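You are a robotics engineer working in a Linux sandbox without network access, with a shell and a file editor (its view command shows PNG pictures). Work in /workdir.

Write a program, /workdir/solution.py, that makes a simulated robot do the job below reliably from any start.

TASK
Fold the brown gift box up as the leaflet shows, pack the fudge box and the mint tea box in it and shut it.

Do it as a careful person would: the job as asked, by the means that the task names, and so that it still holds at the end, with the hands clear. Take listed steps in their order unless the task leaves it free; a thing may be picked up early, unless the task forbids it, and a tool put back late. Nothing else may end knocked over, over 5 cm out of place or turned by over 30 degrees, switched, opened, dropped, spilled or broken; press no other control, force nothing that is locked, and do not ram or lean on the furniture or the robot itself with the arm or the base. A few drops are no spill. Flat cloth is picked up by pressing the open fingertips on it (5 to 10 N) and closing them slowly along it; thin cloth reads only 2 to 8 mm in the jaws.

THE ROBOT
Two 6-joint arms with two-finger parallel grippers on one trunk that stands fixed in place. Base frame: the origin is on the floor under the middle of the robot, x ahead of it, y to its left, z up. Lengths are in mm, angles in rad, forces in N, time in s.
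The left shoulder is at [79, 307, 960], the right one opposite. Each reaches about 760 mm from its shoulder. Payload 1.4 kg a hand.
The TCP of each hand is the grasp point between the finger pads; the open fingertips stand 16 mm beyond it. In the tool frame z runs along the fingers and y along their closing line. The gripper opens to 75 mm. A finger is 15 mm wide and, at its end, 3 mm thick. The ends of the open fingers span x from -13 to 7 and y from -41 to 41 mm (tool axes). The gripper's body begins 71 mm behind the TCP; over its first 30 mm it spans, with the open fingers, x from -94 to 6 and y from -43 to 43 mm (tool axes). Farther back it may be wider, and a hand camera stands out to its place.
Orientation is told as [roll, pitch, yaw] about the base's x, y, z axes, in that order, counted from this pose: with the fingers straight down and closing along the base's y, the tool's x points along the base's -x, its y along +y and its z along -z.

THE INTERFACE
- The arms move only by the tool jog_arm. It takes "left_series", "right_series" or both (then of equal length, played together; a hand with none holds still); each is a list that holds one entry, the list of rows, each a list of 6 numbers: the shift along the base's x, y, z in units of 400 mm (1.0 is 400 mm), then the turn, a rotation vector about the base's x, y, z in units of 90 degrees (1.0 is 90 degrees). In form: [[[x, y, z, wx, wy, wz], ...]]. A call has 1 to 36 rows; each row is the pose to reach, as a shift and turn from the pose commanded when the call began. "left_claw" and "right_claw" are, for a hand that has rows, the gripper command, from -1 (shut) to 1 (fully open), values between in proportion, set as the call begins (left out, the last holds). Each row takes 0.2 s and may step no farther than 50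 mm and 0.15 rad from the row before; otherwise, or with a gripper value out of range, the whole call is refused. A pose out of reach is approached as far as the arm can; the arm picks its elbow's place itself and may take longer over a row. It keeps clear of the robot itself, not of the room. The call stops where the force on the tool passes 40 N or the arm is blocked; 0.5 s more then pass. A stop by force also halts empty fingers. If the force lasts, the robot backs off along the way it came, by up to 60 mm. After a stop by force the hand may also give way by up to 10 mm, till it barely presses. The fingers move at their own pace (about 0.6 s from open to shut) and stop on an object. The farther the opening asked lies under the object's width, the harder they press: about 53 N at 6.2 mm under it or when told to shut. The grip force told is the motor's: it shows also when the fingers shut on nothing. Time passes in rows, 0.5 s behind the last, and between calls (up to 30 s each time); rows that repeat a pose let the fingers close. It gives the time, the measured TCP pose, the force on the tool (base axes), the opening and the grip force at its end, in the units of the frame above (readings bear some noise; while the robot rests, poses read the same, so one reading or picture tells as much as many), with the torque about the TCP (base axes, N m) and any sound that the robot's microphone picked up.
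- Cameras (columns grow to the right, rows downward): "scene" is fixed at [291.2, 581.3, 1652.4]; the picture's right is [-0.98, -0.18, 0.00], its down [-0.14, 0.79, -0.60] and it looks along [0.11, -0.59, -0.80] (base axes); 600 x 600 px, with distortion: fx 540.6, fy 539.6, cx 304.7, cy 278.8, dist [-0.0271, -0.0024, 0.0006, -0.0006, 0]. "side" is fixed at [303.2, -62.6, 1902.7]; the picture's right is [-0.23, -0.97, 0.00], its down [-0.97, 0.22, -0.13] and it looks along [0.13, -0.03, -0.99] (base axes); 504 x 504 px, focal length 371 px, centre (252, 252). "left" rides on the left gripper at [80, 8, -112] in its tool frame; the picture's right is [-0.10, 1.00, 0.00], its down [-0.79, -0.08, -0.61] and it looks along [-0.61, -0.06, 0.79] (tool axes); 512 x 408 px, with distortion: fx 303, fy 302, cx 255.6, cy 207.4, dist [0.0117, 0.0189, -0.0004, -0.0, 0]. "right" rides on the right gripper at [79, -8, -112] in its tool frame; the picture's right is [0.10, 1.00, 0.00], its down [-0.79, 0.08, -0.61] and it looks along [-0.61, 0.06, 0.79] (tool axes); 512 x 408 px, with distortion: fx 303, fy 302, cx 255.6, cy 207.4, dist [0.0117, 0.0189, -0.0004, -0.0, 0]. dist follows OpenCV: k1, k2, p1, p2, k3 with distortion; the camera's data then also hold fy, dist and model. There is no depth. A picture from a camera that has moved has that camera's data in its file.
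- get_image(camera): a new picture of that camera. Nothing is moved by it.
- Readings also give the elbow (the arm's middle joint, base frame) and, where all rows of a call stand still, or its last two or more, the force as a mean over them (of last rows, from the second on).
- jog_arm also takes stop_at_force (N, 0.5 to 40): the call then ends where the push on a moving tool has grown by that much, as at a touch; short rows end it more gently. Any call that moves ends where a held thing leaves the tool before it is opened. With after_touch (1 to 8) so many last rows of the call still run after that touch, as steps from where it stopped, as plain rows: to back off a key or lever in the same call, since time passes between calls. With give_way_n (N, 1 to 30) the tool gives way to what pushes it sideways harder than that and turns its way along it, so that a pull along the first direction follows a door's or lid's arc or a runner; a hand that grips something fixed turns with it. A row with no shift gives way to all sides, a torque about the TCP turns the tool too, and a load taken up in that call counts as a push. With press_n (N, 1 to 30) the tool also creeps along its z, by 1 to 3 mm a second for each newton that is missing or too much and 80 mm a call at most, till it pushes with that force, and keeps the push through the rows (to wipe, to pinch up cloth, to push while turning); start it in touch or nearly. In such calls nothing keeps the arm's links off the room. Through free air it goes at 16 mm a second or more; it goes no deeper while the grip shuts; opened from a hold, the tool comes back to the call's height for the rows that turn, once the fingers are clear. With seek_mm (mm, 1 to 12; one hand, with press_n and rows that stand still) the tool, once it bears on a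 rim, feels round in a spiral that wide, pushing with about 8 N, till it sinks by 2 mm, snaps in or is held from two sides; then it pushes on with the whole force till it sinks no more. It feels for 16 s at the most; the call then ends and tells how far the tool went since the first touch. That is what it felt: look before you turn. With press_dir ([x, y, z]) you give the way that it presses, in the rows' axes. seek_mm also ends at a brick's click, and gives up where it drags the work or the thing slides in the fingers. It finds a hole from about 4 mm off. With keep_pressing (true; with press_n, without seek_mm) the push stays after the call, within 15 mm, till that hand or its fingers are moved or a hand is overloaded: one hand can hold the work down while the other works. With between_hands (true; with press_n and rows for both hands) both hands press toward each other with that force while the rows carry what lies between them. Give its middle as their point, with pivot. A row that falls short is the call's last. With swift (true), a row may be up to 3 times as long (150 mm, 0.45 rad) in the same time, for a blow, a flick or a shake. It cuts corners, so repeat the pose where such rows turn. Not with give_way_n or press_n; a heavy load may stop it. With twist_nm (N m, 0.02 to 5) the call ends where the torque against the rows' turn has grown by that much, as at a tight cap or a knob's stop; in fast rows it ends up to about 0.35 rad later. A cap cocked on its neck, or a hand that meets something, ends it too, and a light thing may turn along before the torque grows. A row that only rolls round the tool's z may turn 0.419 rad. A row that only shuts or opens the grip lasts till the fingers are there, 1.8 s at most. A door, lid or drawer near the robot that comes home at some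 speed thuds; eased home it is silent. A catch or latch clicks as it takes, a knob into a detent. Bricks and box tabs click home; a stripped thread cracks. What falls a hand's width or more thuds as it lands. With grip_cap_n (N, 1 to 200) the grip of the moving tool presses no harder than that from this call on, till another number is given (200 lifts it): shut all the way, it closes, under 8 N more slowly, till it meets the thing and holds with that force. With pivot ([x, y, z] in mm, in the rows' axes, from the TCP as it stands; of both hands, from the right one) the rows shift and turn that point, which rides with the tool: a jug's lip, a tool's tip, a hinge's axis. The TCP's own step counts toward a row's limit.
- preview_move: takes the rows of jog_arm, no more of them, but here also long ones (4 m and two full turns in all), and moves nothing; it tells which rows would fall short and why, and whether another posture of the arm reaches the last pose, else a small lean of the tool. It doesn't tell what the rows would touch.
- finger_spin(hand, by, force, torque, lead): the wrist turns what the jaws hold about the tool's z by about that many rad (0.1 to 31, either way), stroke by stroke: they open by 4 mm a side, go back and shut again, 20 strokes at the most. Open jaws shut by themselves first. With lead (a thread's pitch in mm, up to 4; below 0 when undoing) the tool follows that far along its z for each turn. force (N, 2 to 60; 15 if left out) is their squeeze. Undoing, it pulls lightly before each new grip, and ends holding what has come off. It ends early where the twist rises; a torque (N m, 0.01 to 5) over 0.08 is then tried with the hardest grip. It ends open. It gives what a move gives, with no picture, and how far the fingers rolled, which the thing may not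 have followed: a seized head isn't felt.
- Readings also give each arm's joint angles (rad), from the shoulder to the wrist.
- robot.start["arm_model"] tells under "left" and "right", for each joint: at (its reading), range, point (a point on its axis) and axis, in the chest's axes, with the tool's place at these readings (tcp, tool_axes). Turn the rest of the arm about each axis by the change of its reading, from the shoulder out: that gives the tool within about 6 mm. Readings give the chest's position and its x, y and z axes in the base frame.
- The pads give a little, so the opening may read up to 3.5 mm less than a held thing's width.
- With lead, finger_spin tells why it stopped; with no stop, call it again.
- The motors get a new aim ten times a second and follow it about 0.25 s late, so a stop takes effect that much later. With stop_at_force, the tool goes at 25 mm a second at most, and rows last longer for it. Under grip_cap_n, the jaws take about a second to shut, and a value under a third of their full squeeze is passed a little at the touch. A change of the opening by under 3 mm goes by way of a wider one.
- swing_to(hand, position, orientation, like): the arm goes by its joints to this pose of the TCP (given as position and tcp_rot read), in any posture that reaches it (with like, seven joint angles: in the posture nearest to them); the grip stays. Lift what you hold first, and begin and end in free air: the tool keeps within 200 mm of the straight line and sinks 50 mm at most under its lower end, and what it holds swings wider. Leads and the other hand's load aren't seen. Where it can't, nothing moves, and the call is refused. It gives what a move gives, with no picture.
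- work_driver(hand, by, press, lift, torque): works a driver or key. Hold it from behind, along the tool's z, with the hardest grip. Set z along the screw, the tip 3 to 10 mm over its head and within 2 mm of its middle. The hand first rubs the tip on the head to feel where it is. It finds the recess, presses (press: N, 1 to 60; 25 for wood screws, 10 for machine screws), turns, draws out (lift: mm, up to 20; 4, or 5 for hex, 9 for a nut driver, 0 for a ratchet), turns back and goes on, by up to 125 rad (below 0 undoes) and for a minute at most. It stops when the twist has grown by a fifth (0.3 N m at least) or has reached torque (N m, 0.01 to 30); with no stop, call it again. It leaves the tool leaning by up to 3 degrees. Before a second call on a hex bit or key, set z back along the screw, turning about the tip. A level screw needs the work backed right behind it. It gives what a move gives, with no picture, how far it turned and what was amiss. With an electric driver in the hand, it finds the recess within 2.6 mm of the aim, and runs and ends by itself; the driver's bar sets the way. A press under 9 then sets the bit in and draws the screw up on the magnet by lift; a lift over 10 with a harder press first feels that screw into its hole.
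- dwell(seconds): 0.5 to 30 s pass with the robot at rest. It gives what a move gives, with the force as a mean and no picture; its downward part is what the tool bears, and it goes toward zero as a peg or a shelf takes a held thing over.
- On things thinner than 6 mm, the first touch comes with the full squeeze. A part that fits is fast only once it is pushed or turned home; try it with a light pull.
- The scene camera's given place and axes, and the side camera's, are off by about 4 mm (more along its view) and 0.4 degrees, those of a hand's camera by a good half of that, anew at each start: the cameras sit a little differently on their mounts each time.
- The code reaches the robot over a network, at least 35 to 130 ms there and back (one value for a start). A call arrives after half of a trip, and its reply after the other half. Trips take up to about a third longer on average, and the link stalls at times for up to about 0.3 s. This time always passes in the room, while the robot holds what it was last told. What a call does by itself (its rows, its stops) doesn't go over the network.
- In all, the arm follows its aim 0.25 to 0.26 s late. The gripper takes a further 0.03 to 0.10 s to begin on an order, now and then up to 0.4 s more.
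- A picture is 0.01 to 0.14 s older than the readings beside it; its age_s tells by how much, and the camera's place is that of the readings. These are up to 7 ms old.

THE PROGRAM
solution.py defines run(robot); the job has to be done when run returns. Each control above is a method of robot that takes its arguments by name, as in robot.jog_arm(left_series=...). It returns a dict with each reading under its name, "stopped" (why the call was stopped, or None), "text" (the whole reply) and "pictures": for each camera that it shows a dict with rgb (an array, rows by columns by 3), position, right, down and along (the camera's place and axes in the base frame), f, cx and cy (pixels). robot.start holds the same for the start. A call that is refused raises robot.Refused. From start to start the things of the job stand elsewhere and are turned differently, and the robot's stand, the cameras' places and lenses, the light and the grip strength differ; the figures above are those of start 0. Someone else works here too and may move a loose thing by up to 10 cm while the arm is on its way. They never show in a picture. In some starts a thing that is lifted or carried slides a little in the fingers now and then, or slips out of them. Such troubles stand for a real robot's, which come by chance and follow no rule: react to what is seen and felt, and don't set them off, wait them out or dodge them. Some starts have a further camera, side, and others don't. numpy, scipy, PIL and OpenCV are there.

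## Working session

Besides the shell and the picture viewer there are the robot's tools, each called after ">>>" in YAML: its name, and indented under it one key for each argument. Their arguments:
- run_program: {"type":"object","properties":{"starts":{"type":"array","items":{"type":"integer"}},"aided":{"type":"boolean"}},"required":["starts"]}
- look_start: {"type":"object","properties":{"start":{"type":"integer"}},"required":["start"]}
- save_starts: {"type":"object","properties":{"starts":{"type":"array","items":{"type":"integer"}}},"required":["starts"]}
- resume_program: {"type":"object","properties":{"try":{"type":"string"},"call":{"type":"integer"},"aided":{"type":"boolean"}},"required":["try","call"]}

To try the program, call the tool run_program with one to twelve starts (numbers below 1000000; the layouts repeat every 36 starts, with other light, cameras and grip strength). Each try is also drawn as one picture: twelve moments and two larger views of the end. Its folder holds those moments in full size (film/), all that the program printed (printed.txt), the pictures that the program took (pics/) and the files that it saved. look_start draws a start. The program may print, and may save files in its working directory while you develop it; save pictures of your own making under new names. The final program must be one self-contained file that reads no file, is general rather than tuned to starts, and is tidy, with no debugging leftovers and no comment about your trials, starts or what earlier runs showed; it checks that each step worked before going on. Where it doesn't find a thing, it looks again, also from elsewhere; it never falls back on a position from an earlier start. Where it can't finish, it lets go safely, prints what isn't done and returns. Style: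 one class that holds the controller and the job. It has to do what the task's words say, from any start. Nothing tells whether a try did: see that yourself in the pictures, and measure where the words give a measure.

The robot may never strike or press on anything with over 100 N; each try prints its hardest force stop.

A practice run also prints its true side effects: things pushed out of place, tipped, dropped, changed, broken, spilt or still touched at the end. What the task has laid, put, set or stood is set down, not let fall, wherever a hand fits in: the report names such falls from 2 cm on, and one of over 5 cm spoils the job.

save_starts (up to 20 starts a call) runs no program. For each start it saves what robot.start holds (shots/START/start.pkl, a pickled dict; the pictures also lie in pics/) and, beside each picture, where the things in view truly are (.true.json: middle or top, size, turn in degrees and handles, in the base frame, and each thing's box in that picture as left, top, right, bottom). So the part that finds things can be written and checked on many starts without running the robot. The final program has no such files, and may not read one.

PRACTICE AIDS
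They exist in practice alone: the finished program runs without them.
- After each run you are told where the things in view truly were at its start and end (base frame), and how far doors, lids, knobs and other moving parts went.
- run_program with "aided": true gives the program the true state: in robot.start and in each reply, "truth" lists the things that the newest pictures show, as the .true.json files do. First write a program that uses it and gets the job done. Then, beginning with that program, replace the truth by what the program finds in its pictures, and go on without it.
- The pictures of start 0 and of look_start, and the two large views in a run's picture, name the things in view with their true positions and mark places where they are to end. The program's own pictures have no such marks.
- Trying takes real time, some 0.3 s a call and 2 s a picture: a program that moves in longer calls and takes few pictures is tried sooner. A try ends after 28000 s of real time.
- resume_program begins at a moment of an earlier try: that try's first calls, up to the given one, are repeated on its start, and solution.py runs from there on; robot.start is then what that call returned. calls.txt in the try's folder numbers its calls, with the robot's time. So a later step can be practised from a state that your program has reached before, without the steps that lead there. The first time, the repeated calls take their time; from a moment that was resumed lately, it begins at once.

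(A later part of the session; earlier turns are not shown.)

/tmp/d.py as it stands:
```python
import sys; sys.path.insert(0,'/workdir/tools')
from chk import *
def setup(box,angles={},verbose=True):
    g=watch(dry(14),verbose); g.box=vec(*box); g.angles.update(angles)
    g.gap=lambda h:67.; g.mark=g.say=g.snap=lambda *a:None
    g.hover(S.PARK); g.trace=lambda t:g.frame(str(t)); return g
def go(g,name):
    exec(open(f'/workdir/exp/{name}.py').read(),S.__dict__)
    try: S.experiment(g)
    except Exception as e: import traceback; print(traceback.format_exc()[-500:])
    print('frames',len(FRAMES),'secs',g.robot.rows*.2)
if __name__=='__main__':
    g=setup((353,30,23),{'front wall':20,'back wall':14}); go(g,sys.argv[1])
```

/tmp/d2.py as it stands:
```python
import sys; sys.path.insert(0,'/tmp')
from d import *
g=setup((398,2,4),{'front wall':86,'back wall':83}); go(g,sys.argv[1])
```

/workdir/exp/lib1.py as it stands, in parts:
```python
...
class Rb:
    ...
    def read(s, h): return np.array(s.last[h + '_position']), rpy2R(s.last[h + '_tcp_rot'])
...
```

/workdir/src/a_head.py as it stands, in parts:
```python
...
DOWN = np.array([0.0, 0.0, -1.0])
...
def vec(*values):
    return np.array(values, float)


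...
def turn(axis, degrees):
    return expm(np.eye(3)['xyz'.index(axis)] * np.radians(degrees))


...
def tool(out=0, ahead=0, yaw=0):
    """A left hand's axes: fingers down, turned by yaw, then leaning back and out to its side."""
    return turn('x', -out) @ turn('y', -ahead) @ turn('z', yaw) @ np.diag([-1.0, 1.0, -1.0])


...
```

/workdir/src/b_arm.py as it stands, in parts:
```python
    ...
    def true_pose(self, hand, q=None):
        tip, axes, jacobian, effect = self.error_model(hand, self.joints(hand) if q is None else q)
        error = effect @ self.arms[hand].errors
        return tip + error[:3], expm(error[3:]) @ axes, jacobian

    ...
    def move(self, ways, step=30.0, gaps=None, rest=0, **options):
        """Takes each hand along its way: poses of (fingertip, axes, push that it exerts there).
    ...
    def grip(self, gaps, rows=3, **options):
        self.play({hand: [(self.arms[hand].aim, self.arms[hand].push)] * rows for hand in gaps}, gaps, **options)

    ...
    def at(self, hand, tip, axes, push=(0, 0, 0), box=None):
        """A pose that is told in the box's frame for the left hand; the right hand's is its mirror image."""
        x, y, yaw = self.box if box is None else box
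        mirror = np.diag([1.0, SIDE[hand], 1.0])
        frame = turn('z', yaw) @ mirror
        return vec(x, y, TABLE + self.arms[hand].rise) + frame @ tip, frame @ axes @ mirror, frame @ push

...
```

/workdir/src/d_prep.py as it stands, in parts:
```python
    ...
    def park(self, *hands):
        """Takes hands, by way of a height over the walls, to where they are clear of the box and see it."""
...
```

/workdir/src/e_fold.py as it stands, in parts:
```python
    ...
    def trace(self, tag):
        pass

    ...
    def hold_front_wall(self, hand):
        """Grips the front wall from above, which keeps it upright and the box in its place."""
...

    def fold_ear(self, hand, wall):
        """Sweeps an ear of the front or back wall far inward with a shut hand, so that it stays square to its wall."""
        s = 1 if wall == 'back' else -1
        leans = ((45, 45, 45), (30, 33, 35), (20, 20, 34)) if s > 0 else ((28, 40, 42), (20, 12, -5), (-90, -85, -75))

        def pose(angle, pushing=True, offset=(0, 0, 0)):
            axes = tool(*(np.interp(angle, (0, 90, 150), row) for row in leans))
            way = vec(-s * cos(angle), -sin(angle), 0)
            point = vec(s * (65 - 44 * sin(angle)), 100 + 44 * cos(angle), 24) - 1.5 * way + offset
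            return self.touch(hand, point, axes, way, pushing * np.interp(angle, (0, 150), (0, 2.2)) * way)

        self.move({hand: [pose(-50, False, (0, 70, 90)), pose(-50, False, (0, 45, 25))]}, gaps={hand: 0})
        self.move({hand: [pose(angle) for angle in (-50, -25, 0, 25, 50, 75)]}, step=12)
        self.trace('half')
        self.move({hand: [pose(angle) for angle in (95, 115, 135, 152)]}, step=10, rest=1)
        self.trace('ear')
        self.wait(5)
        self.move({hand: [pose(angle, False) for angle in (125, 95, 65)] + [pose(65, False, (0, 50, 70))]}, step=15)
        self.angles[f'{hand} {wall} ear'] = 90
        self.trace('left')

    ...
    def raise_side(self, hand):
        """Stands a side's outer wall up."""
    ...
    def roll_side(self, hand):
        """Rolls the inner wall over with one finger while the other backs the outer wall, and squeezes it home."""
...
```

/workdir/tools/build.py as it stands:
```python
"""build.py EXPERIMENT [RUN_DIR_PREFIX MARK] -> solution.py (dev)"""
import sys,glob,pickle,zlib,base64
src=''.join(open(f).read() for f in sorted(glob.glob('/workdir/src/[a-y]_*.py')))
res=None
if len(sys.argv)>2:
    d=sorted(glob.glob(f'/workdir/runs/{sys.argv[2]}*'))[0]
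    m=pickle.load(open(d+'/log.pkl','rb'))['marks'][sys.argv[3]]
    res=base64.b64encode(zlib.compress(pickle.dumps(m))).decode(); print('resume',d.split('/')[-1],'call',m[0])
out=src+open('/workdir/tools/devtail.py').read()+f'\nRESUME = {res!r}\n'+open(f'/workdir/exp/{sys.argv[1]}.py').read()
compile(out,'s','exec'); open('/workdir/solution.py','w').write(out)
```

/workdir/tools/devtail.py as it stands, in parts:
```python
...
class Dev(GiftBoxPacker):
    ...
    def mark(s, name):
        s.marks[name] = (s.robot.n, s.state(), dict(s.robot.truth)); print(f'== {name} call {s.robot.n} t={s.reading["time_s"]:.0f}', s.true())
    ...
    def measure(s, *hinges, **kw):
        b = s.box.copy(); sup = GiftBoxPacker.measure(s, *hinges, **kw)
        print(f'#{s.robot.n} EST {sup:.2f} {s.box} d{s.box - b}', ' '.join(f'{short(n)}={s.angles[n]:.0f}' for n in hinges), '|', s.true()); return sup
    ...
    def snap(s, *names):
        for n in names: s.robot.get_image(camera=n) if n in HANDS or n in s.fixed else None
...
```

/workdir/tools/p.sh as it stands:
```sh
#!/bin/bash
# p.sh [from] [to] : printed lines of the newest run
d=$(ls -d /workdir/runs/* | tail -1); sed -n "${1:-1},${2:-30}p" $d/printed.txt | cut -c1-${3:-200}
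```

>>> resume_program:
  try: "036_start14"
  call: 135
  aided: true

```text
start 14: the program ran to its end; ended at 349 s after 73 calls; force stops 0; side effects: welcome box front is still touched; picture: runs/037_start14/film.png
truly, at the start (base frame, mm): brown gift box middle [305.0, -44.0, 741.0], turned -75.0 degrees; fudge box middle [209.0, 333.0, 750.0], turned -4.0 degrees; brown gift box inside top [309.0, -43.0, 743.0], turned -75.0 degrees; mint tea box middle [247.0, -374.0, 750.0], turned 145.0 degrees; brown gift box left outer wall middle [268.0, 87.0, 741.0], turned to 0.0 degrees (shut 90.0, open 0.0); brown gift box left back ear middle [362.0, 105.0, 741.0], turned to 0.0 degrees (shut 90.0, open 0.0); brown gift box left wall top middle [259.0, 122.0, 741.0], turned to 0.0 degrees (shut 90.0, open 0.0); brown gift box left inner wall middle [249.0, 156.0, 741.0], turned to 0.0 degrees (shut 90.0, open 0.0); brown gift box back wall middle [398.0, -18.0, 741.0], turned to -0.0 degrees (shut 90.0, open 0.0); brown gift box left front ear middle [179.0, 55.0, 741.0], turned to -0.0 degrees (shut 90.0, open 0.0); brown gift box left lid wing middle [459.0, 119.0, 741.0], turned to 0.0 degrees (shut 90.0, open 0.0); brown gift box right front ear middle [247.0, -193.0, 741.0], turned to -0.0 degrees (shut 90.0, open 0.0); brown gift box right outer wall middle [341.0, -175.0, 741.0], turned to 0.0 degrees (shut 90.0, open 0.0); brown gift box right wall top middle [351.0, -210.0, 741.0], turned to 0.0 degrees (shut 90.0, open 0.0); brown gift box front wall middle [212.0, -70.0, 741.0], turned to 0.0 degrees (shut 90.0, open 0.0); brown gift box lid middle [489.0, 7.0, 741.0], turned to -0.0 degrees (shut 90.0, open 0.0)
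truly, at the end (base frame, mm): brown gift box middle [402.0, 5.0, 741.0], turned -85.0 degrees; fudge box middle [209.0, 333.0, 750.0], turned -4.0 degrees; brown gift box inside top [406.0, 5.0, 743.0], turned -85.0 degrees; mint tea box middle [247.0, -374.0, 750.0], turned 145.0 degrees; brown gift box right inner wall middle [413.0, -120.0, 822.0], turned to 69.1 degrees (shut 90.0, open 0.0); brown gift box front wall middle [339.0, 0.0, 774.0], turned to 90.0 degrees (shut 90.0, open 0.0); brown gift box left front ear middle [322.0, 127.0, 773.0], turned to -12.1 degrees (shut 90.0, open 0.0); brown gift box right wall top middle [415.0, -140.0, 796.0], turned to 11.9 degrees (shut 90.0, open 0.0); brown gift box right lid wing middle [504.0, -103.0, 867.0], turned to 0.0 degrees (shut 90.0, open 0.0); brown gift box right back ear middle [454.0, -91.0, 778.0], turned to 88.9 degrees (shut 90.0, open 0.0); brown gift box right front ear middle [376.0, -95.0, 773.0], turned to 94.0 degrees (shut 90.0, open 0.0); brown gift box right outer wall middle [413.0, -118.0, 767.0], turned to 51.5 degrees (shut 90.0, open 0.0); brown gift box left outer wall middle [391.0, 141.0, 742.0], turned to 0.1 degrees (shut 90.0, open 0.0); brown gift box lid middle [494.0, 13.0, 866.0], turned to -0.3 degrees (shut 90.0, open 0.0); brown gift box left wall top middle [388.0, 176.0, 742.0], turned to 0.5 degrees (shut 90.0, open 0.0); brown gift box back wall middle [473.0, 11.0, 773.0], turned to 77.5 degrees (shut 90.0, open 0.0)
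truly, parts that move: brown gift box left outer wall turns from 90 (shut) to 0 (open) degrees: 0 at the start, -0.2 to 2.9 on the way, 0.1 at the end; brown gift box left back ear turns from 90 (shut) to 0 (open) degrees: 0 at the start, -16.2 to 7.4 on the way, -2.1 at the end; brown gift box left wall top turns from 90 (shut) to 0 (open) degrees: 0 at the start, 0 to 3.4 on the way, 0.5 at the end; brown gift box left inner wall turns from 90 (shut) to 0 (open) degrees: 0 at the start, 0 to 48.6 on the way, 20.6 at the end; brown gift box back wall turns from 90 (shut) to 0 (open) degrees: -0 at the start, -0 to 144.5 on the way, 77.5 at the end; brown gift box left front ear turns from 90 (shut) to 0 (open) degrees: -0 at the start, -12.2 to -0 on the way, -12.1 at the end; brown gift box left lid wing turns from 90 (shut) to 0 (open) degrees: 0 at the start, -2.7 to 2.8 on the way, 1.2 at the end; brown gift box right front ear turns from 90 (shut) to 0 (open) degrees: -0 at the start, -12.2 to 160.3 on the way, 94 at the end
awa=71 frwa=90 Lbaea=-2 Lfrea=-12 Linwa=21 Rbaea=90 Rfrea=94 Rinwa=23 Rouwa=49 box[403, 5, 741]5/0
#191 EST 0.25 [405.3  10.9   6.7] d[0.3 2.2 3.2] Rouwa=49 Rinwa=19 | bawa=71 frwa=90 Lbaea=-2 Lfrea=-12 Linwa=21 Rbaea=90 Rfrea=94 Rinwa=23 Rouwa=49 box[403, 5, 741]5/0
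#193 roll 60 R[-2 97 77] e[-2  6 -2] a1 F[-2  4  2] g74.7 | bawa=71 frwa=90 Lbaea=-2 Lfrea=-12 Linwa=21 Rbaea=92 Rfrea=94 Rinwa=51 Rouwa=90 Rwato=15 box[403, 5, 741]5/0
#194 roll 90 R[ 1 82 64] e[ 1 -1  4] a1 F[-3  2  1] g65.7 | bawa=71 frwa=90 Lbaea=-2 Lfrea=-12 Linwa=21 Rbaea=92 Rfrea=94 Rinwa=74 Rouwa=90 Rwato=14 box[403, 5, 741]5/0
#195 roll 120 R[ 4 81 54] e[ 4 -2  8] a1 F[-2  1  4] g49.9 | bawa=71 frwa=90 Lbaea=-2 Lfrea=-12 Linwa=21 Rbaea=92 Rfrea=94 Rinwa=100 Rouwa=90 Rwato=12 box[403, 5, 741]5/0
#196 roll 150 R[ 4 84 52] e[ 4 -7 20] a4 F[-3  7 10] g40.5 | bawa=72 frwa=90 Lbaea=-2 Lfrea=-12 Linwa=21 Rbaea=90 Rfrea=94 Rinwa=109 Rouwa=90 Rwato=11 box[403, 6, 741]6/0
#197 roll 170 R[ 5 85 52] e[  5 -13  26] a4 F[-7  4 14] g40.3 | bawa=73 frwa=90 Lbaea=-2 Lfrea=-12 Linwa=21 Rbaea=90 Rfrea=94 Rinwa=110 Rouwa=90 Rwato=12 box[403, 6, 741]6/0
#198 shut R[ 4 87 51] e[  4 -13  23] a4 F[-4  3 11] g38.1 | bawa=73 frwa=90 Lbaea=-2 Lfrea=-12 Linwa=21 Rbaea=90 Rfrea=94 Rinwa=112 Rouwa=90 Rwato=12 box[403, 6, 741]6/0
#199 rock 0 8 R[ 6 88 53] e[  6 -12  24] a4 F[-5  1 19] g35.7 | bawa=74 frwa=90 Lbaea=-2 Lfrea=-12 Linwa=21 Rbaea=90 Rfrea=94 Rinwa=113 Rouwa=90 Rwato=13 box[403, 6, 741]6/0
#200 rock -6 8 R[ 5 88 51] e[ 5 -9 22] a6 F[-2  6 19] g33.4 | bawa=75 frwa=90 Lbaea=-2 Lfrea=-12 Linwa=21 Rbaea=92 Rfrea=102 Rinwa=112 Rouwa=91 Rwato=18 box[403, 6, 741]6/0
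#201 rock 8 8 R[ 5 94 53] e[  5 -10  24] a3 F[-5  3 20] g25.1 | bawa=76 frwa=90 Lbaea=-2 Lfrea=-12 Linwa=21 Rbaea=90 Rfrea=94 Rinwa=115 Rouwa=90 Rwato=19 box[403, 6, 741]6/0
#202 rock 0 16 L[-66  48  33] e[ 2  3 -2] a1 F[-1 -1 11] g2.1 R[ 5 94 49] e[ 5 -6 21] a3 F[-2  4 27] g22.2 | bawa=77 frwa=90 Lbaea=-2 Lfrea=-12 Linwa=21 Rbaea=90 Rfrea=94 Rinwa=115 Rouwa=90 Rwato=27 box[403, 6, 741]6/0
#204 open R[ 9 93 43] e[ 9 -7 15] a3 F[-3  2 10] g26.8 | bawa=78 frwa=90 Lbaea=-2 Lfrea=-12 Linwa=21 Rbaea=90 Rfrea=94 Rinwa=120 Rouwa=90 Rwato=25 box[404, 6, 741]6/0
#205 free R[  8  94 113] e[ 8 -6  5] a2 F[ 1 -1  0] g29.7 | bawa=78 frwa=90 Lbaea=-2 Lfrea=-12 Linwa=21 Rbaea=89 Rfrea=94 Rinwa=70 Rouwa=52 Rwato=12 box[402, 5, 742]5/0
== side call 208 t=348 bawa=78 frwa=90 Lbaea=-2 Lfrea=-12 Linwa=21 Rbaea=89 Rfrea=94 Rinwa=69 Rouwa=52 Rwato=12 box[402, 5, 741]5/0
```

```bash
cd /workdir && tools/p.sh 1 50 230
```

```text
#141 EST 0.65 [401.7   5.6   4.3] d[ 1.1 -0.7 -0.1]  | bawa=83 frwa=85 Lbaea=-2 Lfrea=-12 Rbaea=-19 Rfrea=-12 box[399, 2, 741]5/0
#143 pinched L[ -5 209   2] e[-5  3  1] a1 F[-3  2 25] g68.3 R[-50 349 187] e[-2  1 -3] a1 F[-1  0 -1] g0.0 | bawa=83 frwa=85 Lbaea=-2 Lfrea=-12 Rbaea=-19 Rfrea=-12 box[399, 6, 742]5/0
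#144 rocked L[ -6 195  31] e[-6  2  3] a2 F[-4  4 27] g62.9 R[-50 350 187] e[-2  1 -3] a1 F[-3 -1 -1] g0.0 | bawa=83 frwa=85 Lbaea=-2 Lfrea=-12 Linwa=49 Lwato=3 Rbaea=-19 Rfrea=-12 box[399, 6, 742]5/0
#152 EST 0.61 [400.7   8.5   5. ] d[-1.   2.8  0.7]  | bawa=83 frwa=85 Lbaea=-2 Lfrea=-12 Linwa=21 Rbaea=-7 Rfrea=-12 box[398, 6, 742]5/0
#154 pinched L[  8 344 187] e[-2  1 -2] a1 F[-2  0 -1] g75.0 R[  0 208   5] e[0 1 3] a1 F[-2  2 24] g64.9 | bawa=83 frwa=85 Lbaea=-2 Lfrea=-12 Linwa=21 Rbaea=-7 Rfrea=-12 box[399, 4, 742]5/0
#155 rocked L[  8 344 188] e[-1  1 -2] a1 F[-1 -1 -1] g75.0 R[ -2 193  32] e[-2  1  5] a1 F[ 0  2 26] g62.1 | bawa=83 frwa=85 Lbaea=-2 Lfrea=-12 Linwa=21 Rbaea=-7 Rfrea=-12 Rinwa=51 box[399, 4, 742]5/0
#161 EST 0.64 [401.1   7.7   4.2] d[ 0.4 -0.8 -0.8]  | bawa=83 frwa=85 Lbaea=-2 Lfrea=-12 Linwa=21 Rbaea=-7 Rfrea=-12 Rinwa=21 box[399, 4, 742]5/0
#165 held L[-64  47  33] e[ 1  2 -2] a1 F[0 1 7] g2.1 R[-49 343 187] e[-2  1 -3] a1 F[-3 -1 -1] g75.0 | bawa=80 frwa=90 Lbaea=-2 Lfrea=-12 Linwa=21 Rbaea=-7 Rfrea=-12 Rinwa=21 box[402, 4, 741]5/0
== held call 165 t=254 bawa=80 frwa=90 Lbaea=-2 Lfrea=-12 Linwa=21 Rbaea=-7 Rfrea=-12 Rinwa=21 box[402, 4, 741]5/0
#167 half R[ 20 116  19] e[-7 -1 -4] a2 F[ 2  1 -3] g0.0 | bawa=88 frwa=90 Lbaea=-2 Lfrea=-12 Linwa=21 Rbaea=77 Rfrea=-12 Rinwa=21 box[402, 4, 742]5/0
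#168 ear R[43 60 25] e[6 2 3] a1 F[-1  2  0] g0.0 | bawa=72 frwa=90 Lbaea=-2 Lfrea=-12 Linwa=21 Rbaea=153 Rfrea=-12 Rinwa=21 box[402, 4, 742]5/0
#170 left R[ 34 177  93] e[4 3 0] a1 F[ 0 -1 -2] g0.0 | bawa=71 frwa=90 Lbaea=-2 Lfrea=-12 Linwa=21 Rbaea=90 Rfrea=-12 Rinwa=21 box[402, 4, 741]5/0
#172 half R[-28 119  16] e[-4  0 -3] a1 F[-4  1  1] g0.0 | bawa=71 frwa=90 Lbaea=-2 Lfrea=-12 Linwa=21 Rbaea=90 Rfrea=73 Rinwa=21 box[402, 4, 741]5/0
#173 ear R[-49  65  20] e[-8 -1  0] a1 F[-2  0  0] g0.0 | bawa=71 frwa=90 Lbaea=-2 Lfrea=-12 Linwa=21 Rbaea=90 Rfrea=160 Rinwa=21 box[402, 4, 742]5/0
#175 left R[-22 177  91] e[5 1 2] a1 F[ 0  0 -1] g0.0 | bawa=71 frwa=90 Lbaea=-2 Lfrea=-12 Linwa=21 Rbaea=90 Rfrea=94 Rinwa=21 box[402, 4, 742]5/0
== ears call 175 t=294 bawa=71 frwa=90 Lbaea=-2 Lfrea=-12 Linwa=21 Rbaea=90 Rfrea=94 Rinwa=21 box[402, 4, 742]5/0
#180 EST 0.47 [405.    8.7   3.6] d[ 3.9  1.  -0.7] Rinwa=21 | bawa=71 frwa=90 Lbaea=-2 Lfrea=-12 Linwa=21 Rbaea=90 Rfrea=94 Rinwa=21 box[402, 4, 741]5/0
#181 felt 0.9 R[  3 259   3] e[-1  1  1] a0 F[-1  1  7] g0.0 | bawa=71 frwa=90 Lbaea=-2 Lfrea=-12 Linwa=21 Rbaea=90 Rfrea=94 Rinwa=21 box[402, 4, 742]5/0
#183 lifted R[  3 135 108] e[ 0 -3  3] a1 F[0 1 0] g0.0 | bawa=71 frwa=90 Lbaea=-2 Lfrea=-12 Linwa=21 Rbaea=90 Rfrea=94 Rinwa=38 Rouwa=58 Rwato=8 box[402, 4, 741]5/0
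#184 deep R[-10 175  17] e[-5 -2  0] a1 F[0 0 1] g0.0 | bawa=71 frwa=90 Lbaea=-2 Lfrea=-12 Linwa=21 Rbaea=90 Rfrea=94 Rinwa=23 Rouwa=26 box[402, 4, 741]5/0
#185 up R[  3 104  76] e[-2  6  1] a1 F[-2  7  4] g0.0 | bawa=71 frwa=90 Lbaea=-2 Lfrea=-12 Linwa=21 Rbaea=91 Rfrea=102 Rinwa=23 Rouwa=91 Rwato=4 box[403, 5, 741]5/0
#187 rests R[  5 181  88] e[ 6 -2  5] a2 F[ 0 -1 -2] g0.0 | bawa=71 frwa=90 Lbaea=-2 Lfrea=-12 Linwa=21 Rbaea=90 Rfrea=94 Rinwa=23 Rouwa=49 box[403, 5, 741]5/0
== raised call 187 t=321 bawa=71 frwa=90 Lbaea=-2 Lfrea=-12 Linwa=21 Rbaea=90 Rfrea=94 Rinwa=23 Rouwa=49 box[403, 5, 741]5/0
#191 EST 0.25 [405.3  10.9   6.7] d[0.3 2.2 3.2] Rouwa=49 Rinwa=19 | bawa=71 frwa=90 Lbaea=-2 Lfrea=-12 Linwa=21 Rbaea=90 Rfrea=94 Rinwa=23 Rouwa=49 box[403, 5, 741]5/0
#193 roll 60 R[-2 97 77] e[-2  6 -2] a1 F[-2  4  2] g74.7 | bawa=71 frwa=90 Lbaea=-2 Lfrea=-12 Linwa=21 Rbaea=92 Rfrea=94 Rinwa=51 Rouwa=90 Rwato=15 box[403, 5, 741]5/0
#194 roll 90 R[ 1 82 64] e[ 1 -1  4] a1 F[-3  2  1] g65.7 | bawa=71 frwa=90 Lbaea=-2 Lfrea=-12 Linwa=21 Rbaea=92 Rfrea=94 Rinwa=74 Rouwa=90 Rwato=14 box[403, 5, 741]5/0
#195 roll 120 R[ 4 81 54] e[ 4 -2  8] a1 F[-2  1  4] g49.9 | bawa=71 frwa=90 Lbaea=-2 Lfrea=-12 Linwa=21 Rbaea=92 Rfrea=94 Rinwa=100 Rouwa=90 Rwato=12 box[403, 5, 741]5/0
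#196 roll 150 R[ 4 84 52] e[ 4 -7 20] a4 F[-3  7 10] g40.5 | bawa=72 frwa=90 Lbaea=-2 Lfrea=-12 Linwa=21 Rbaea=90 Rfrea=94 Rinwa=109 Rouwa=90 Rwato=11 box[403, 6, 741]6/0
#197 roll 170 R[ 5 85 52] e[  5 -13  26] a4 F[-7  4 14] g40.3 | bawa=73 frwa=90 Lbaea=-2 Lfrea=-12 Linwa=21 Rbaea=90 Rfrea=94 Rinwa=110 Rouwa=90 Rwato=12 box[403, 6, 741]6/0
#198 shut R[ 4 87 51] e[  4 -13  23] a4 F[-4  3 11] g38.1 | bawa=73 frwa=90 Lbaea=-2 Lfrea=-12 Linwa=21 Rbaea=90 Rfrea=94 Rinwa=112 Rouwa=90 Rwato=12 box[403, 6, 741]6/0
#199 rock 0 8 R[ 6 88 53] e[  6 -12  24] a4 F[-5  1 19] g35.7 | bawa=74 frwa=90 Lbaea=-2 Lfrea=-12 Linwa=21 Rbaea=90 Rfrea=94 Rinwa=113 Rouwa=90 Rwato=13 box[403, 6, 741]6/0
#200 rock -6 8 R[ 5 88 51] e[ 5 -9 22] a6 F[-2  6 19] g33.4 | bawa=75 frwa=90 Lbaea=-2 Lfrea=-12 Linwa=21 Rbaea=92 Rfrea=102 Rinwa=112 Rouwa=91 Rwato=18 box[403, 6, 741]6/0
#201 rock 8 8 R[ 5 94 53] e[  5 -10  24] a3 F[-5  3 20] g25.1 | bawa=76 frwa=90 Lbaea=-2 Lfrea=-12 Linwa=21 Rbaea=90 Rfrea=94 Rinwa=115 Rouwa=90 Rwato=19 box[403, 6, 741]6/0
#202 rock 0 16 L[-66  48  33] e[ 2  3 -2] a1 F[-1 -1 11] g2.1 R[ 5 94 49] e[ 5 -6 21] a3 F[-2  4 27] g22.2 | bawa=77 frwa=90 Lbaea=-2 Lfrea=-12 Linwa=21 Rbaea=90 Rfrea=94 Rinwa=115 Rouwa=90 Rwato=27 box[403, 6, 741]6/0
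#204 open R[ 9 93 43] e[ 9 -7 15] a3 F[-3  2 10] g26.8 | bawa=78 frwa=90 Lbaea=-2 Lfrea=-12 Linwa=21 Rbaea=90 Rfrea=94 Rinwa=120 Rouwa=90 Rwato=25 box[404, 6, 741]6/0
#205 free R[  8  94 113] e[ 8 -6  5] a2 F[ 1 -1  0] g29.7 | bawa=78 frwa=90 Lbaea=-2 Lfrea=-12 Linwa=21 Rbaea=89 Rfrea=94 Rinwa=70 Rouwa=52 Rwato=12 box[402, 5, 742]5/0
== side call 208 t=348 bawa=78 frwa=90 Lbaea=-2 Lfrea=-12 Linwa=21 Rbaea=89 Rfrea=94 Rinwa=69 Rouwa=52 Rwato=12 box[402, 5, 741]5/0
```

```bash
cd /workdir && python3 - <<'E'
p='src/e_fold.py'; s=open(p).read()
a=s.index('    def fold_ear(self')
s=s[:a]+'''    def hold_back_ear(self, hand):
        """Grips a folded back ear lightly and presses it down on the floor, which stands the back wall upright."""
        def pose(wall, back=0.0, press=0.0):
            axes = tool(8, wall - 52, 0)
            return self.at(hand, vec(64, 100, 1.5) + turn('y', -wall) @ vec(30, 0, 45) - axes[:, 2] * back, axes, press * DOWN)

        self.move({hand: [pose(73, 100), pose(73, 50)]}, gaps={hand: 50})
        self.move({hand: pose(73)}, step=15)
        self.grip({hand: 0.6}, rows=4)
        self.trace('ear gripped')
        self.move({hand: [pose(82, 0, 2), pose(91, 0, 4), pose(91, 0, 16)]}, step=6, rest=1)
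        self.trace('ear held')

    def let_go(self, hand, gap=45):
        """Ends a hand's push, opens it and draws it back along its fingers."""
        tip, axes, _ = self.true_pose(hand, self.arms[hand].aim)
        self.move({hand: (tip, axes, np.zeros(3))})
        self.grip({hand: gap}, rows=2)
        self.move({hand: (tip - 80 * axes[:, 2], axes, np.zeros(3))}, step=20)

'''+s[a:]
open(p,'w').write(s)
E
cat > exp/i2.py <<'E'
def experiment(g):
    g.let_go('left'); g.park(); g.measure()
    g.hold_front_wall('right')
    for wall in ('back', 'front'):
        g.fold_ear('left', wall)
    g.let_go('right'); g.park(); g.measure()
    g.mark('ears2')
    g.hold_back_ear('left')
    g.angles['back wall'] = 90
    g.mark('held')
    g.roll_side('right')
    g.snap('left', 'right', 'scene')
    g.mark('side')
E
sed -i "s/g=setup.*/g=setup((398,2,4),{'front wall':88,'back wall':73,'right back ear':90,'right front ear':90,'right outer wall':49,'right inner wall':22,'left inner wall':21}); go(g,sys.argv[1])/" /tmp/d2.py
python3 /tmp/d2.py i2 | sed 's/[lr].f[+-]\/frwa,\? \?//g' | grep -v ': *$' | head -22; python3 tools/build.py i2 037 raised
```

```text
call 1 hover<setup : joint 7 r4
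call 4 let_go<experiment : joint 7 l4
call 5 park<experiment : joint 7 l4
call 7 hold_front_wall<experiment : r.cam/Rinwa, r.stalk/Rinwa
call 8 grip<hold_front_wall : r.stalk/Rinwa, r.cam/Rinwa
call 9 hold_front_wall<experiment : r.stalk/Rinwa, r.cam/Rinwa
call 10 fold_ear<experiment : r.stalk/Rinwa, r.cam/Rinwa
call 11 fold_ear<experiment : r.stalk/Rinwa, r.cam/Rinwa, l.f+/Lbaea, l.f-/Lbaea
call 12 fold_ear<experiment : r.stalk/Rinwa, r.cam/Rinwa
call 13 fold_ear<experiment : r.stalk/Rinwa, r.cam/Rinwa
call 14 fold_ear<experiment : r.stalk/Rinwa, r.cam/Rinwa
call 15 fold_ear<experiment : r.stalk/Rinwa, r.cam/Rinwa, l.f+/Lfrea, l.f-/Lfrea
call 16 fold_ear<experiment : r.stalk/Rinwa, r.cam/Rinwa
call 17 fold_ear<experiment : r.stalk/Rinwa, r.cam/Rinwa
call 18 let_go<experiment : r.stalk/Rinwa, r.cam/Rinwa
call 19 grip<let_go : r.stalk/Rinwa, r.cam/Rinwa
call 24 grip<hold_back_ear : l.f+/Lbaea, l.f-/Lbaea
call 25 hold_back_ear<experiment : l.f+/Lbaea, l.f-/Lbaea, l.f+/Lfrea, l.f-/Lfrea
call 26 roll_side<experiment : l.f+/Lfrea, l.f+/Lbaea, l.f-/Lfrea, l.f-/Lbaea
call 27 roll_side<experiment : l.f+/Lfrea, l.f+/Lbaea, l.f-/Lfrea, l.f-/Lbaea, r.f+/Rinwa, r.f-/Rinwa
call 28 roll_side<experiment : r.f-/Rinwa, l.f+/Lfrea, l.f+/Lbaea, l.f-/Lfrea, l.f-/Lbaea
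call 29 roll_side<experiment : l.f+/Lfrea, l.f+/Lbaea, l.f-/Lfrea, l.f-/Lbaea
resume 037_start14 call 187
```

```bash
cd /workdir && sed -i 's/axes = tool(8, wall - 52, 0)/axes = tool(8, wall - 57, 0)/; s/turn(.y., -wall) @ vec(30, 0, 45)/turn("y", -wall) @ vec(37, 0, 48)/' src/e_fold.py && sed -i "s/turn(\"y\", -wall)/turn('y', -wall)/" src/e_fold.py
cat > exp/i2.py <<'E'
def experiment(g):
    g.let_go('left'); g.park(); g.measure()
    g.hold_front_wall('right')
    for wall in ('back', 'front'):
        g.fold_ear('left', wall)
    g.let_go('right'); g.park(); g.measure()
    g.mark('ears2')
    g.hold_back_ear('left')
    g.angles['back wall'] = 90
    g.mark('held')
    g.raise_side('right')
    g.mark('raised')
    g.roll_side('right')
    g.snap('left', 'right', 'scene')
    g.mark('side')
E
sed -i "s/'right outer wall':49,//" /tmp/d2.py
python3 /tmp/d2.py i2 | sed 's/[lr].f[+-]\/frwa,\? \?//g' | grep -v ': *$' | head -14; python3 tools/build.py i2 037 ears
```

```text
call 1 hover<setup : joint 7 r4
call 4 let_go<experiment : joint 7 l4
call 5 park<experiment : joint 7 l4
call 11 fold_ear<experiment : l.f+/Lbaea, l.f-/Lbaea
call 15 fold_ear<experiment : l.f+/Lfrea, l.f-/Lfrea
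call 23 hold_back_ear<experiment : l.f+/Lliwi
call 24 grip<hold_back_ear : l.f+/Lbaea, l.f+/Lliwi, l.f-/Lbaea
call 25 hold_back_ear<experiment : l.f+/Lbaea, l.f-/Lbaea, l.f+/Lfrea, l.f-/Lfrea
call 26 raise_side<experiment : l.f+/Lfrea, l.f+/Lbaea, l.f-/Lfrea, l.f-/Lbaea
call 27 feel_table<raise_side : l.f+/Lfrea, l.f+/Lbaea, l.f-/Lfrea, l.f-/Lbaea
call 28 raise_side<experiment : l.f+/Lfrea, l.f+/Lbaea, l.f-/Lfrea, l.f-/Lbaea, r.f+/Rinwa
call 29 raise_side<experiment : r.f+/Rinwa, r.f-/Rinwa, l.f+/Lfrea, l.f+/Lbaea, l.f-/Lfrea, l.f-/Lbaea
call 30 raise_side<experiment : l.f+/Lfrea, l.f+/Lbaea, l.f-/Lfrea, l.f-/Lbaea
call 31 raise_side<experiment : l.f+/Lfrea, l.f+/Lbaea, l.f-/Lfrea, l.f-/Lbaea, r.f+/Rliwi
resume 037_start14 call 175
```

>>> resume_program:
  try: "037_start14"
  call: 175
  aided: true

```text
start 14: the program ran to its end; ended at 422 s after 67 calls; force stops 0; side effects: welcome box left back ear is still touched; picture: runs/038_start14/film.png
truly, at the start (base frame, mm): brown gift box middle [305.0, -44.0, 741.0], turned -75.0 degrees; fudge box middle [209.0, 333.0, 750.0], turned -4.0 degrees; brown gift box inside top [309.0, -43.0, 743.0], turned -75.0 degrees; mint tea box middle [247.0, -374.0, 750.0], turned 145.0 degrees; brown gift box left outer wall middle [268.0, 87.0, 741.0], turned to 0.0 degrees (shut 90.0, open 0.0); brown gift box left back ear middle [362.0, 105.0, 741.0], turned to 0.0 degrees (shut 90.0, open 0.0); brown gift box left wall top middle [259.0, 122.0, 741.0], turned to 0.0 degrees (shut 90.0, open 0.0); brown gift box left inner wall middle [249.0, 156.0, 741.0], turned to 0.0 degrees (shut 90.0, open 0.0); brown gift box back wall middle [398.0, -18.0, 741.0], turned to -0.0 degrees (shut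 90.0, open 0.0); brown gift box left front ear middle [179.0, 55.0, 741.0], turned to -0.0 degrees (shut 90.0, open 0.0); brown gift box left lid wing middle [459.0, 119.0, 741.0], turned to 0.0 degrees (shut 90.0, open 0.0); brown gift box right front ear middle [247.0, -193.0, 741.0], turned to -0.0 degrees (shut 90.0, open 0.0); brown gift box right outer wall middle [341.0, -175.0, 741.0], turned to 0.0 degrees (shut 90.0, open 0.0); brown gift box right wall top middle [351.0, -210.0, 741.0], turned to 0.0 degrees (shut 90.0, open 0.0); brown gift box front wall middle [212.0, -70.0, 741.0], turned to 0.0 degrees (shut 90.0, open 0.0); brown gift box lid middle [489.0, 7.0, 741.0], turned to -0.0 degrees (shut 90.0, open 0.0)
truly, at the end (base frame, mm): brown gift box middle [438.0, 34.0, 742.0], turned -68.0 degrees; fudge box middle [209.0, 333.0, 750.0], turned -4.0 degrees; brown gift box inside top [442.0, 35.0, 743.0], turned -68.0 degrees; mint tea box middle [247.0, -374.0, 750.0], turned 145.0 degrees; brown gift box left back ear middle [431.0, 146.0, 772.0], turned to 76.8 degrees (shut 90.0, open 0.0); brown gift box left front ear middle [367.0, 111.0, 775.0], turned to 92.9 degrees (shut 90.0, open 0.0); brown gift box left outer wall middle [388.0, 160.0, 741.0], turned to 0.3 degrees (shut 90.0, open 0.0); brown gift box right inner wall middle [472.0, -50.0, 843.0], turned to 23.6 degrees (shut 90.0, open 0.0); brown gift box right wall top middle [477.0, -63.0, 811.0], turned to 2.2 degrees (shut 90.0, open 0.0); brown gift box left wall top middle [374.0, 193.0, 742.0], turned to 0.5 degrees (shut 90.0, open 0.0); brown gift box right lid wing middle [541.0, -50.0, 871.0], turned to -5.5 degrees (shut 90.0, open 0.0); brown gift box left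 inner wall middle [362.0, 224.0, 753.0], turned to 20.5 degrees (shut 90.0, open 0.0); brown gift box right outer wall middle [477.0, -62.0, 775.0], turned to 89.2 degrees (shut 90.0, open 0.0); brown gift box left lid wing middle [453.0, 165.0, 870.0], turned to -1.4 degrees (shut 90.0, open 0.0); brown gift box right front ear middle [439.0, -71.0, 776.0], turned to 94.4 degrees (shut 90.0, open 0.0); brown gift box right back ear middle [506.0, -43.0, 772.0], turned to 95.9 degrees (shut 90.0, open 0.0)
truly, parts that move: brown gift box left outer wall turns from 90 (shut) to 0 (open) degrees: 0 at the start, -0.2 to 8.5 on the way, 0.3 at the end; brown gift box left back ear turns from 90 (shut) to 0 (open) degrees: 0 at the start, -2.2 to 145.8 on the way, 76.8 at the end; brown gift box left wall top turns from 90 (shut) to 0 (open) degrees: 0 at the start, 0 to 3.4 on the way, 0.5 at the end; brown gift box left inner wall turns from 90 (shut) to 0 (open) degrees: 0 at the start, 0 to 48.6 on the way, 20.5 at the end; brown gift box back wall turns from 90 (shut) to 0 (open) degrees: -0 at the start, -0 to 92.1 on the way, 92.1 at the end; brown gift box left front ear turns from 90 (shut) to 0 (open) degrees: -0 at the start, -12.2 to 159.3 on the way, 92.9 at the end; brown gift box left lid wing turns from 90 (shut) to 0 (open) degrees: 0 at the start, -1.4 to 1.2 on the way, -1.4 at the end; brown gift box right front ear turns from 90 (shut) to 0 (open) degrees: -0 at the start, -12.2 to 161.2 on the way, 94.4 at the end
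 0.36 [445.5  -7.   21.9] d[0.8 0.2 1.2] Rouwa=155 Rinwa=47 | bawa=90 frwa=86 Lbaea=73 Lfrea=93 Linwa=20 Louwa=8 Rbaea=90 Rfrea=94 Rinwa=23 Rouwa=50 box[437, -13, 757]20/8
#227 roll 60 R[-4 87 76] e[-4 -4 -3] a1 F[ 3  1 -1] g74.8 | bawa=90 frwa=86 Lbaea=76 Lfrea=93 Linwa=20 Rbaea=96 Rfrea=94 Rinwa=22 Rliwi=-6 Rouwa=90 Rwato=3 box[439, 35, 742]23/0
#228 roll 90 R[ 0 83 67] e[0 0 7] a2 F[0 3 5] g65.8 | bawa=90 frwa=86 Lbaea=76 Lfrea=93 Linwa=20 Rbaea=96 Rfrea=94 Rinwa=33 Rliwi=-6 Rouwa=90 Rwato=5 box[439, 35, 741]23/0
#229 roll 120 R[ 1 87 48] e[1 3 2] a0 F[-1  2  2] g49.9 | bawa=90 frwa=86 Lbaea=76 Lfrea=93 Linwa=20 Rbaea=96 Rfrea=94 Rinwa=24 Rliwi=-6 Rouwa=90 Rwato=2 box[439, 35, 742]22/0
#230 roll 150 R[ 1 91 35] e[1 0 3] a0 F[-1  1  1] g31.7 | bawa=90 frwa=86 Lbaea=76 Lfrea=93 Linwa=20 Rbaea=96 Rfrea=94 Rinwa=24 Rliwi=-6 Rouwa=90 Rwato=2 box[439, 35, 742]22/0
#231 roll 170 R[-2 96 25] e[-2 -2  0] a1 F[-1 -1  1] g17.2 | bawa=90 frwa=86 Lbaea=76 Lfrea=93 Linwa=20 Rbaea=96 Rfrea=94 Rinwa=24 Rliwi=-6 Rouwa=90 Rwato=2 box[439, 35, 742]22/0
#232 shut R[-2 97 25] e[-2 -3 -3] a1 F[-1  0 -1] g0.0 | bawa=90 frwa=86 Lbaea=76 Lfrea=93 Linwa=20 Rbaea=96 Rfrea=94 Rinwa=24 Rliwi=-6 Rouwa=90 Rwato=2 box[439, 35, 742]22/0
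#233 rock 0 8 R[-20 100  13] e[-20   0 -16] a4 F[0 0 1] g0.0 | bawa=92 frwa=86 Lbaea=76 Lfrea=93 Linwa=20 Rbaea=96 Rfrea=94 Rinwa=24 Rliwi=-6 Rouwa=90 Rwato=2 box[439, 34, 742]22/0
#234 rock -6 8 R[-26 102   6] e[-26   4 -23] a6 F[-1  2  3] g0.0 | bawa=92 frwa=86 Lbaea=77 Lfrea=93 Linwa=20 Rbaea=96 Rfrea=94 Rinwa=26 Rliwi=-6 Rouwa=90 Rwato=3 box[438, 34, 741]22/0
#235 rock 8 8 R[-30 106   1] e[-30   2 -27] a7 F[-2  0  3] g0.0 | bawa=92 frwa=86 Lbaea=77 Lfrea=93 Linwa=20 Rbaea=96 Rfrea=94 Rinwa=24 Rliwi=-6 Rouwa=90 Rwato=2 box[438, 34, 742]22/0
#236 rock 0 16 L[ 24 153  35] e[ 9 35 -2] a9 F[-1  5 22] g2.1 R[-29 105   2] e[-29   5 -26] a6 F[0 1 8] g0.0 | bawa=92 frwa=86 Lbaea=77 Lfrea=93 Linwa=20 Rbaea=96 Rfrea=94 Rinwa=24 Rliwi=-6 Rouwa=90 Rwato=2 box[438, 34, 742]22/0
#238 open R[ -5 102  23] e[-5  2 -5] a1 F[ 1  0 -1] g29.7 | bawa=92 frwa=86 Lbaea=77 Lfrea=93 Linwa=20 Rbaea=96 Rfrea=94 Rinwa=24 Rliwi=-6 Rouwa=89 Rwato=2 box[438, 34, 742]22/0
#239 free R[  8 102 111] e[8 1 2] a2 F[ 0  0 -1] g29.7 | bawa=92 frwa=86 Lbaea=77 Lfrea=93 Linwa=20 Rbaea=96 Rfrea=94 Rinwa=24 Rliwi=-6 Rouwa=89 Rwato=2 box[438, 34, 742]22/0
== side call 242 t=422 bawa=92 frwa=86 Lbaea=77 Lfrea=93 Linwa=20 Rbaea=96 Rfrea=94 Rinwa=24 Rliwi=-6 Rouwa=89 Rwato=2 box[438, 34, 742]22/0
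```

```bash
cd /workdir && tools/p.sh 1 24 230
```

```text
#183 EST 0.51 [404.3   8.3   4. ] d[ 3.2  0.6 -0.2]  | bawa=72 frwa=86 Lbaea=-2 Lfrea=-12 Linwa=21 Rbaea=90 Rfrea=94 Rinwa=22 box[402, 3, 741]5/0
#187 held L[ -1 347 188] e[-1  1 -2] a0 F[-3 -1  0] g44.7 R[-64  46  34] e[ 1  1 -1] a0 F[0 0 7] g2.3 | bawa=71 frwa=90 Lbaea=-2 Lfrea=-12 Linwa=21 Rbaea=90 Rfrea=94 Rinwa=22 box[406, 2, 741]4/0
#189 half L[ 20 117  21] e[-7  0 -2] a2 F[1 1 0] g0.0 | bawa=88 frwa=90 Lbaea=75 Lfrea=-12 Linwa=21 Rbaea=90 Rfrea=94 Rinwa=22 box[405, 2, 741]4/0
#190 ear L[44 60 27] e[7 2 4] a2 F[-1  2  1] g0.0 | bawa=68 frwa=90 Lbaea=145 Lfrea=-12 Linwa=21 Rbaea=90 Rfrea=94 Rinwa=22 box[405, 2, 742]4/0
#192 left L[ 35 176  97] e[5 1 4] a2 F[ 1 -1 -1] g0.0 | bawa=68 frwa=90 Lbaea=85 Lfrea=-12 Linwa=21 Rbaea=90 Rfrea=94 Rinwa=22 box[405, 2, 741]4/0
#194 half L[-27 121  15] e[-3  2 -4] a1 F[-3  1  1] g0.0 | bawa=68 frwa=90 Lbaea=85 Lfrea=65 Linwa=21 Rbaea=90 Rfrea=94 Rinwa=22 box[405, 2, 741]4/0
#195 ear L[-48  65  20] e[-6  0 -1] a1 F[-1  1  2] g0.0 | bawa=68 frwa=90 Lbaea=85 Lfrea=158 Linwa=21 Rbaea=90 Rfrea=94 Rinwa=22 box[405, 2, 741]4/0
#197 left L[-23 176  91] e[4 0 2] a1 F[ 0  0 -1] g0.0 | bawa=68 frwa=90 Lbaea=85 Lfrea=93 Linwa=21 Rbaea=90 Rfrea=94 Rinwa=22 box[405, 2, 741]4/0
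#205 EST 0.50 [405.8   7.1   3.4] d[ 1.4 -1.2 -0.6]  | bawa=68 frwa=86 Lbaea=85 Lfrea=93 Linwa=21 Rbaea=90 Rfrea=94 Rinwa=22 box[405, 2, 741]4/0
== ears2 call 205 t=355 bawa=68 frwa=86 Lbaea=85 Lfrea=93 Linwa=21 Rbaea=90 Rfrea=94 Rinwa=22 box[405, 2, 741]4/0
#208 ear gripped L[ 30 100  51] e[1 0 0] a0 F[-1  0  0] g2.2 | bawa=69 frwa=86 Lbaea=74 Lfrea=93 Linwa=20 Louwa=2 Rbaea=90 Rfrea=94 Rinwa=22 box[436, -14, 747]19/2
#209 ear held L[ 16 101  39] e[1 1 1] a1 F[-2  0 14] g2.5 R[-47 342 187] e[-1  1 -3] a0 F[-2 -1 -2] g44.7 | bawa=86 frwa=86 Lbaea=73 Lfrea=93 Linwa=20 Louwa=7 Rbaea=90 Rfrea=94 Rinwa=22 box[437, -13, 754]20/7
== held call 209 t=365 bawa=86 frwa=86 Lbaea=73 Lfrea=93 Linwa=20 Louwa=7 Rbaea=90 Rfrea=94 Rinwa=22 box[437, -13, 754]20/7
#214 EST 0.44 [444.7  -7.2  20.7] d[ 38.9 -14.3  17.3] Rinwa=31 | bawa=90 frwa=86 Lbaea=73 Lfrea=93 Linwa=20 Louwa=8 Rbaea=90 Rfrea=94 Rinwa=21 box[437, -13, 756]20/8
   #215 NOTE ['the right forearm leant on something, up to 12 N']
#215 felt 3.4 R[ 14 270   3] e[10 12  3] a5 F[-2  1  6] g0.0 | bawa=90 frwa=86 Lbaea=73 Lfrea=93 Linwa=20 Louwa=8 Rbaea=90 Rfrea=94 Rinwa=21 box[437, -13, 756]20/8
   #216 NOTE ['the right forearm leant on something, up to 5 N']
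#217 lifted R[  3 137 103] e[ 0 -1 -2] a1 F[2 3 0] g0.0 | bawa=90 frwa=86 Lbaea=73 Lfrea=93 Linwa=20 Louwa=8 Rbaea=90 Rfrea=94 Rinwa=27 Rouwa=55 Rwato=4 box[437, -13, 756]20/8
#218 deep R[ -7 174  12] e[-2 -3 -6] a1 F[ 4  2 -2] g0.0 | bawa=90 frwa=86 Lbaea=73 Lfrea=93 Linwa=20 Louwa=8 Rbaea=90 Rfrea=94 Rinwa=23 Rouwa=24 box[437, -13, 756]20/8
#219 up R[ 2 98 72] e[-2  0 -3] a1 F[2 3 1] g0.0 | bawa=90 frwa=86 Lbaea=73 Lfrea=93 Linwa=20 Louwa=8 Rbaea=90 Rfrea=94 Rinwa=23 Rouwa=90 box[437, -13, 756]20/8
#221 rests R[  2 182  85] e[ 4 -1  2] a1 F[0 0 0] g0.0 | bawa=90 frwa=86 Lbaea=73 Lfrea=93 Linwa=20 Louwa=8 Rbaea=90 Rfrea=94 Rinwa=23 Rouwa=50 box[437, -13, 757]20/8
== raised call 221 t=395 bawa=90 frwa=86 Lbaea=73 Lfrea=93 Linwa=20 Louwa=8 Rbaea=90 Rfrea=94 Rinwa=23 Rouwa=50 box[437, -13, 757]20/8
#225 EST 0.36 [445.5  -7.   21.9] d[0.8 0.2 1.2] Rouwa=155 Rinwa=47 | bawa=90 frwa=86 Lbaea=73 Lfrea=93 Linwa=20 Louwa=8 Rbaea=90 Rfrea=94 Rinwa=23 Rouwa=50 box[437, -13, 757]20/8
#227 roll 60 R[-4 87 76] e[-4 -4 -3] a1 F[ 3  1 -1] g74.8 | bawa=90 frwa=86 Lbaea=76 Lfrea=93 Linwa=20 Rbaea=96 Rfrea=94 Rinwa=22 Rliwi=-6 Rouwa=90 Rwato=3 box[439, 35, 742]23/0
```

```bash
cd /workdir && ls runs/038_start14/film; python3 tools/show.py 038 '(20[2-5]|21[1-4])_' 4 400 1.5
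```

```text
00_205s.png
01_235s.png
02_250s.png
03_282s.png
04_298s.png
05_317s.png
06_337s.png
07_355s.png
08_370s.png
09_395s.png
10_416s.png
11_422s.png
038 8
```

View /workdir/v/a.png

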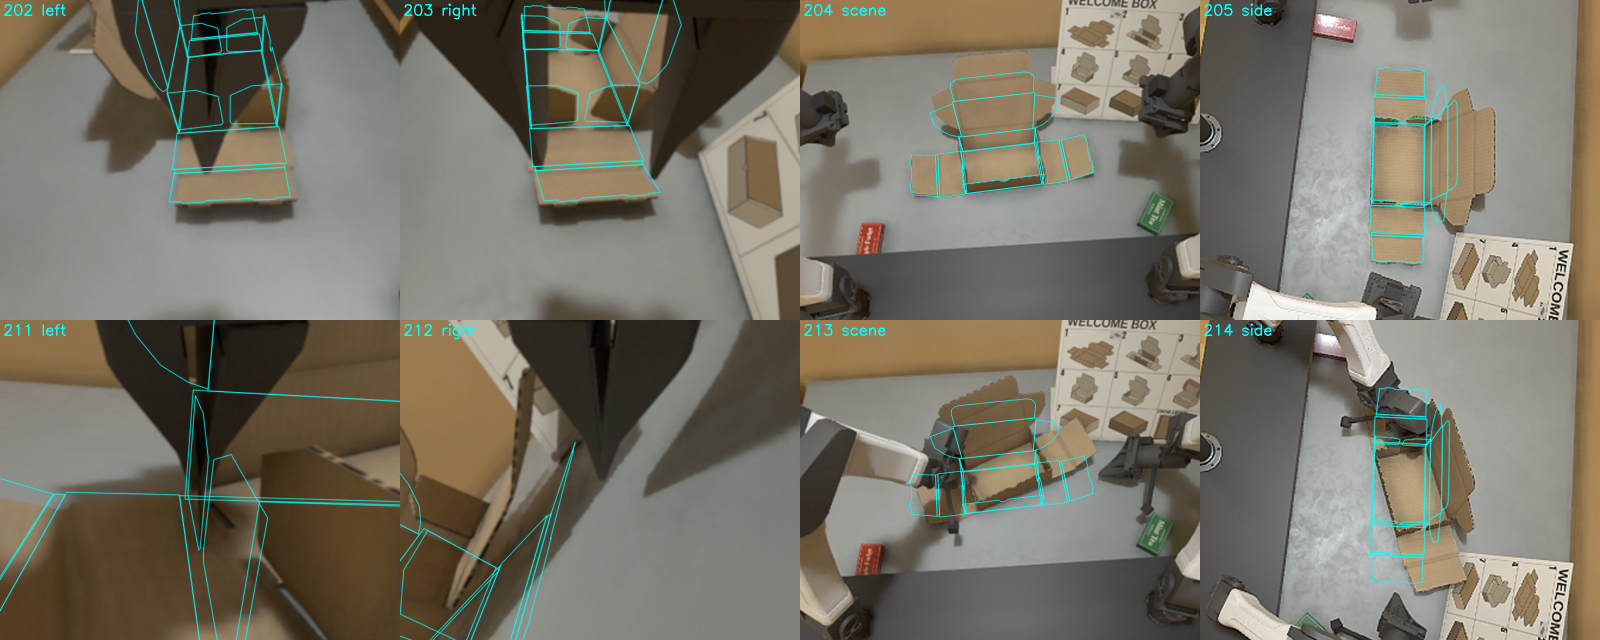

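```bash
cd /workdir && sed -i 's/axes = tool(8, wall - 57, 0)/axes = tool(-2, wall - 55, 0)/; s/pose(73, 100), pose(73, 50)/pose(70, 100), pose(70, 50)/; s/self.move({hand: pose(73)}, step=15)/self.move({hand: pose(70)}, step=15)/' src/e_fold.py
cat > exp/i3.py <<'E'
def experiment(g):
    g.angles['back wall'] = 70
    g.hold_back_ear('left')
    g.angles['back wall'] = 90
    g.mark('held')
    g.raise_side('right')
    g.mark('raised')
    g.roll_side('right')
    g.snap('left', 'right', 'scene')
    g.mark('side')
E
python3 tools/build.py i3 038 ears2
```

```text
resume 038_start14 call 205
```

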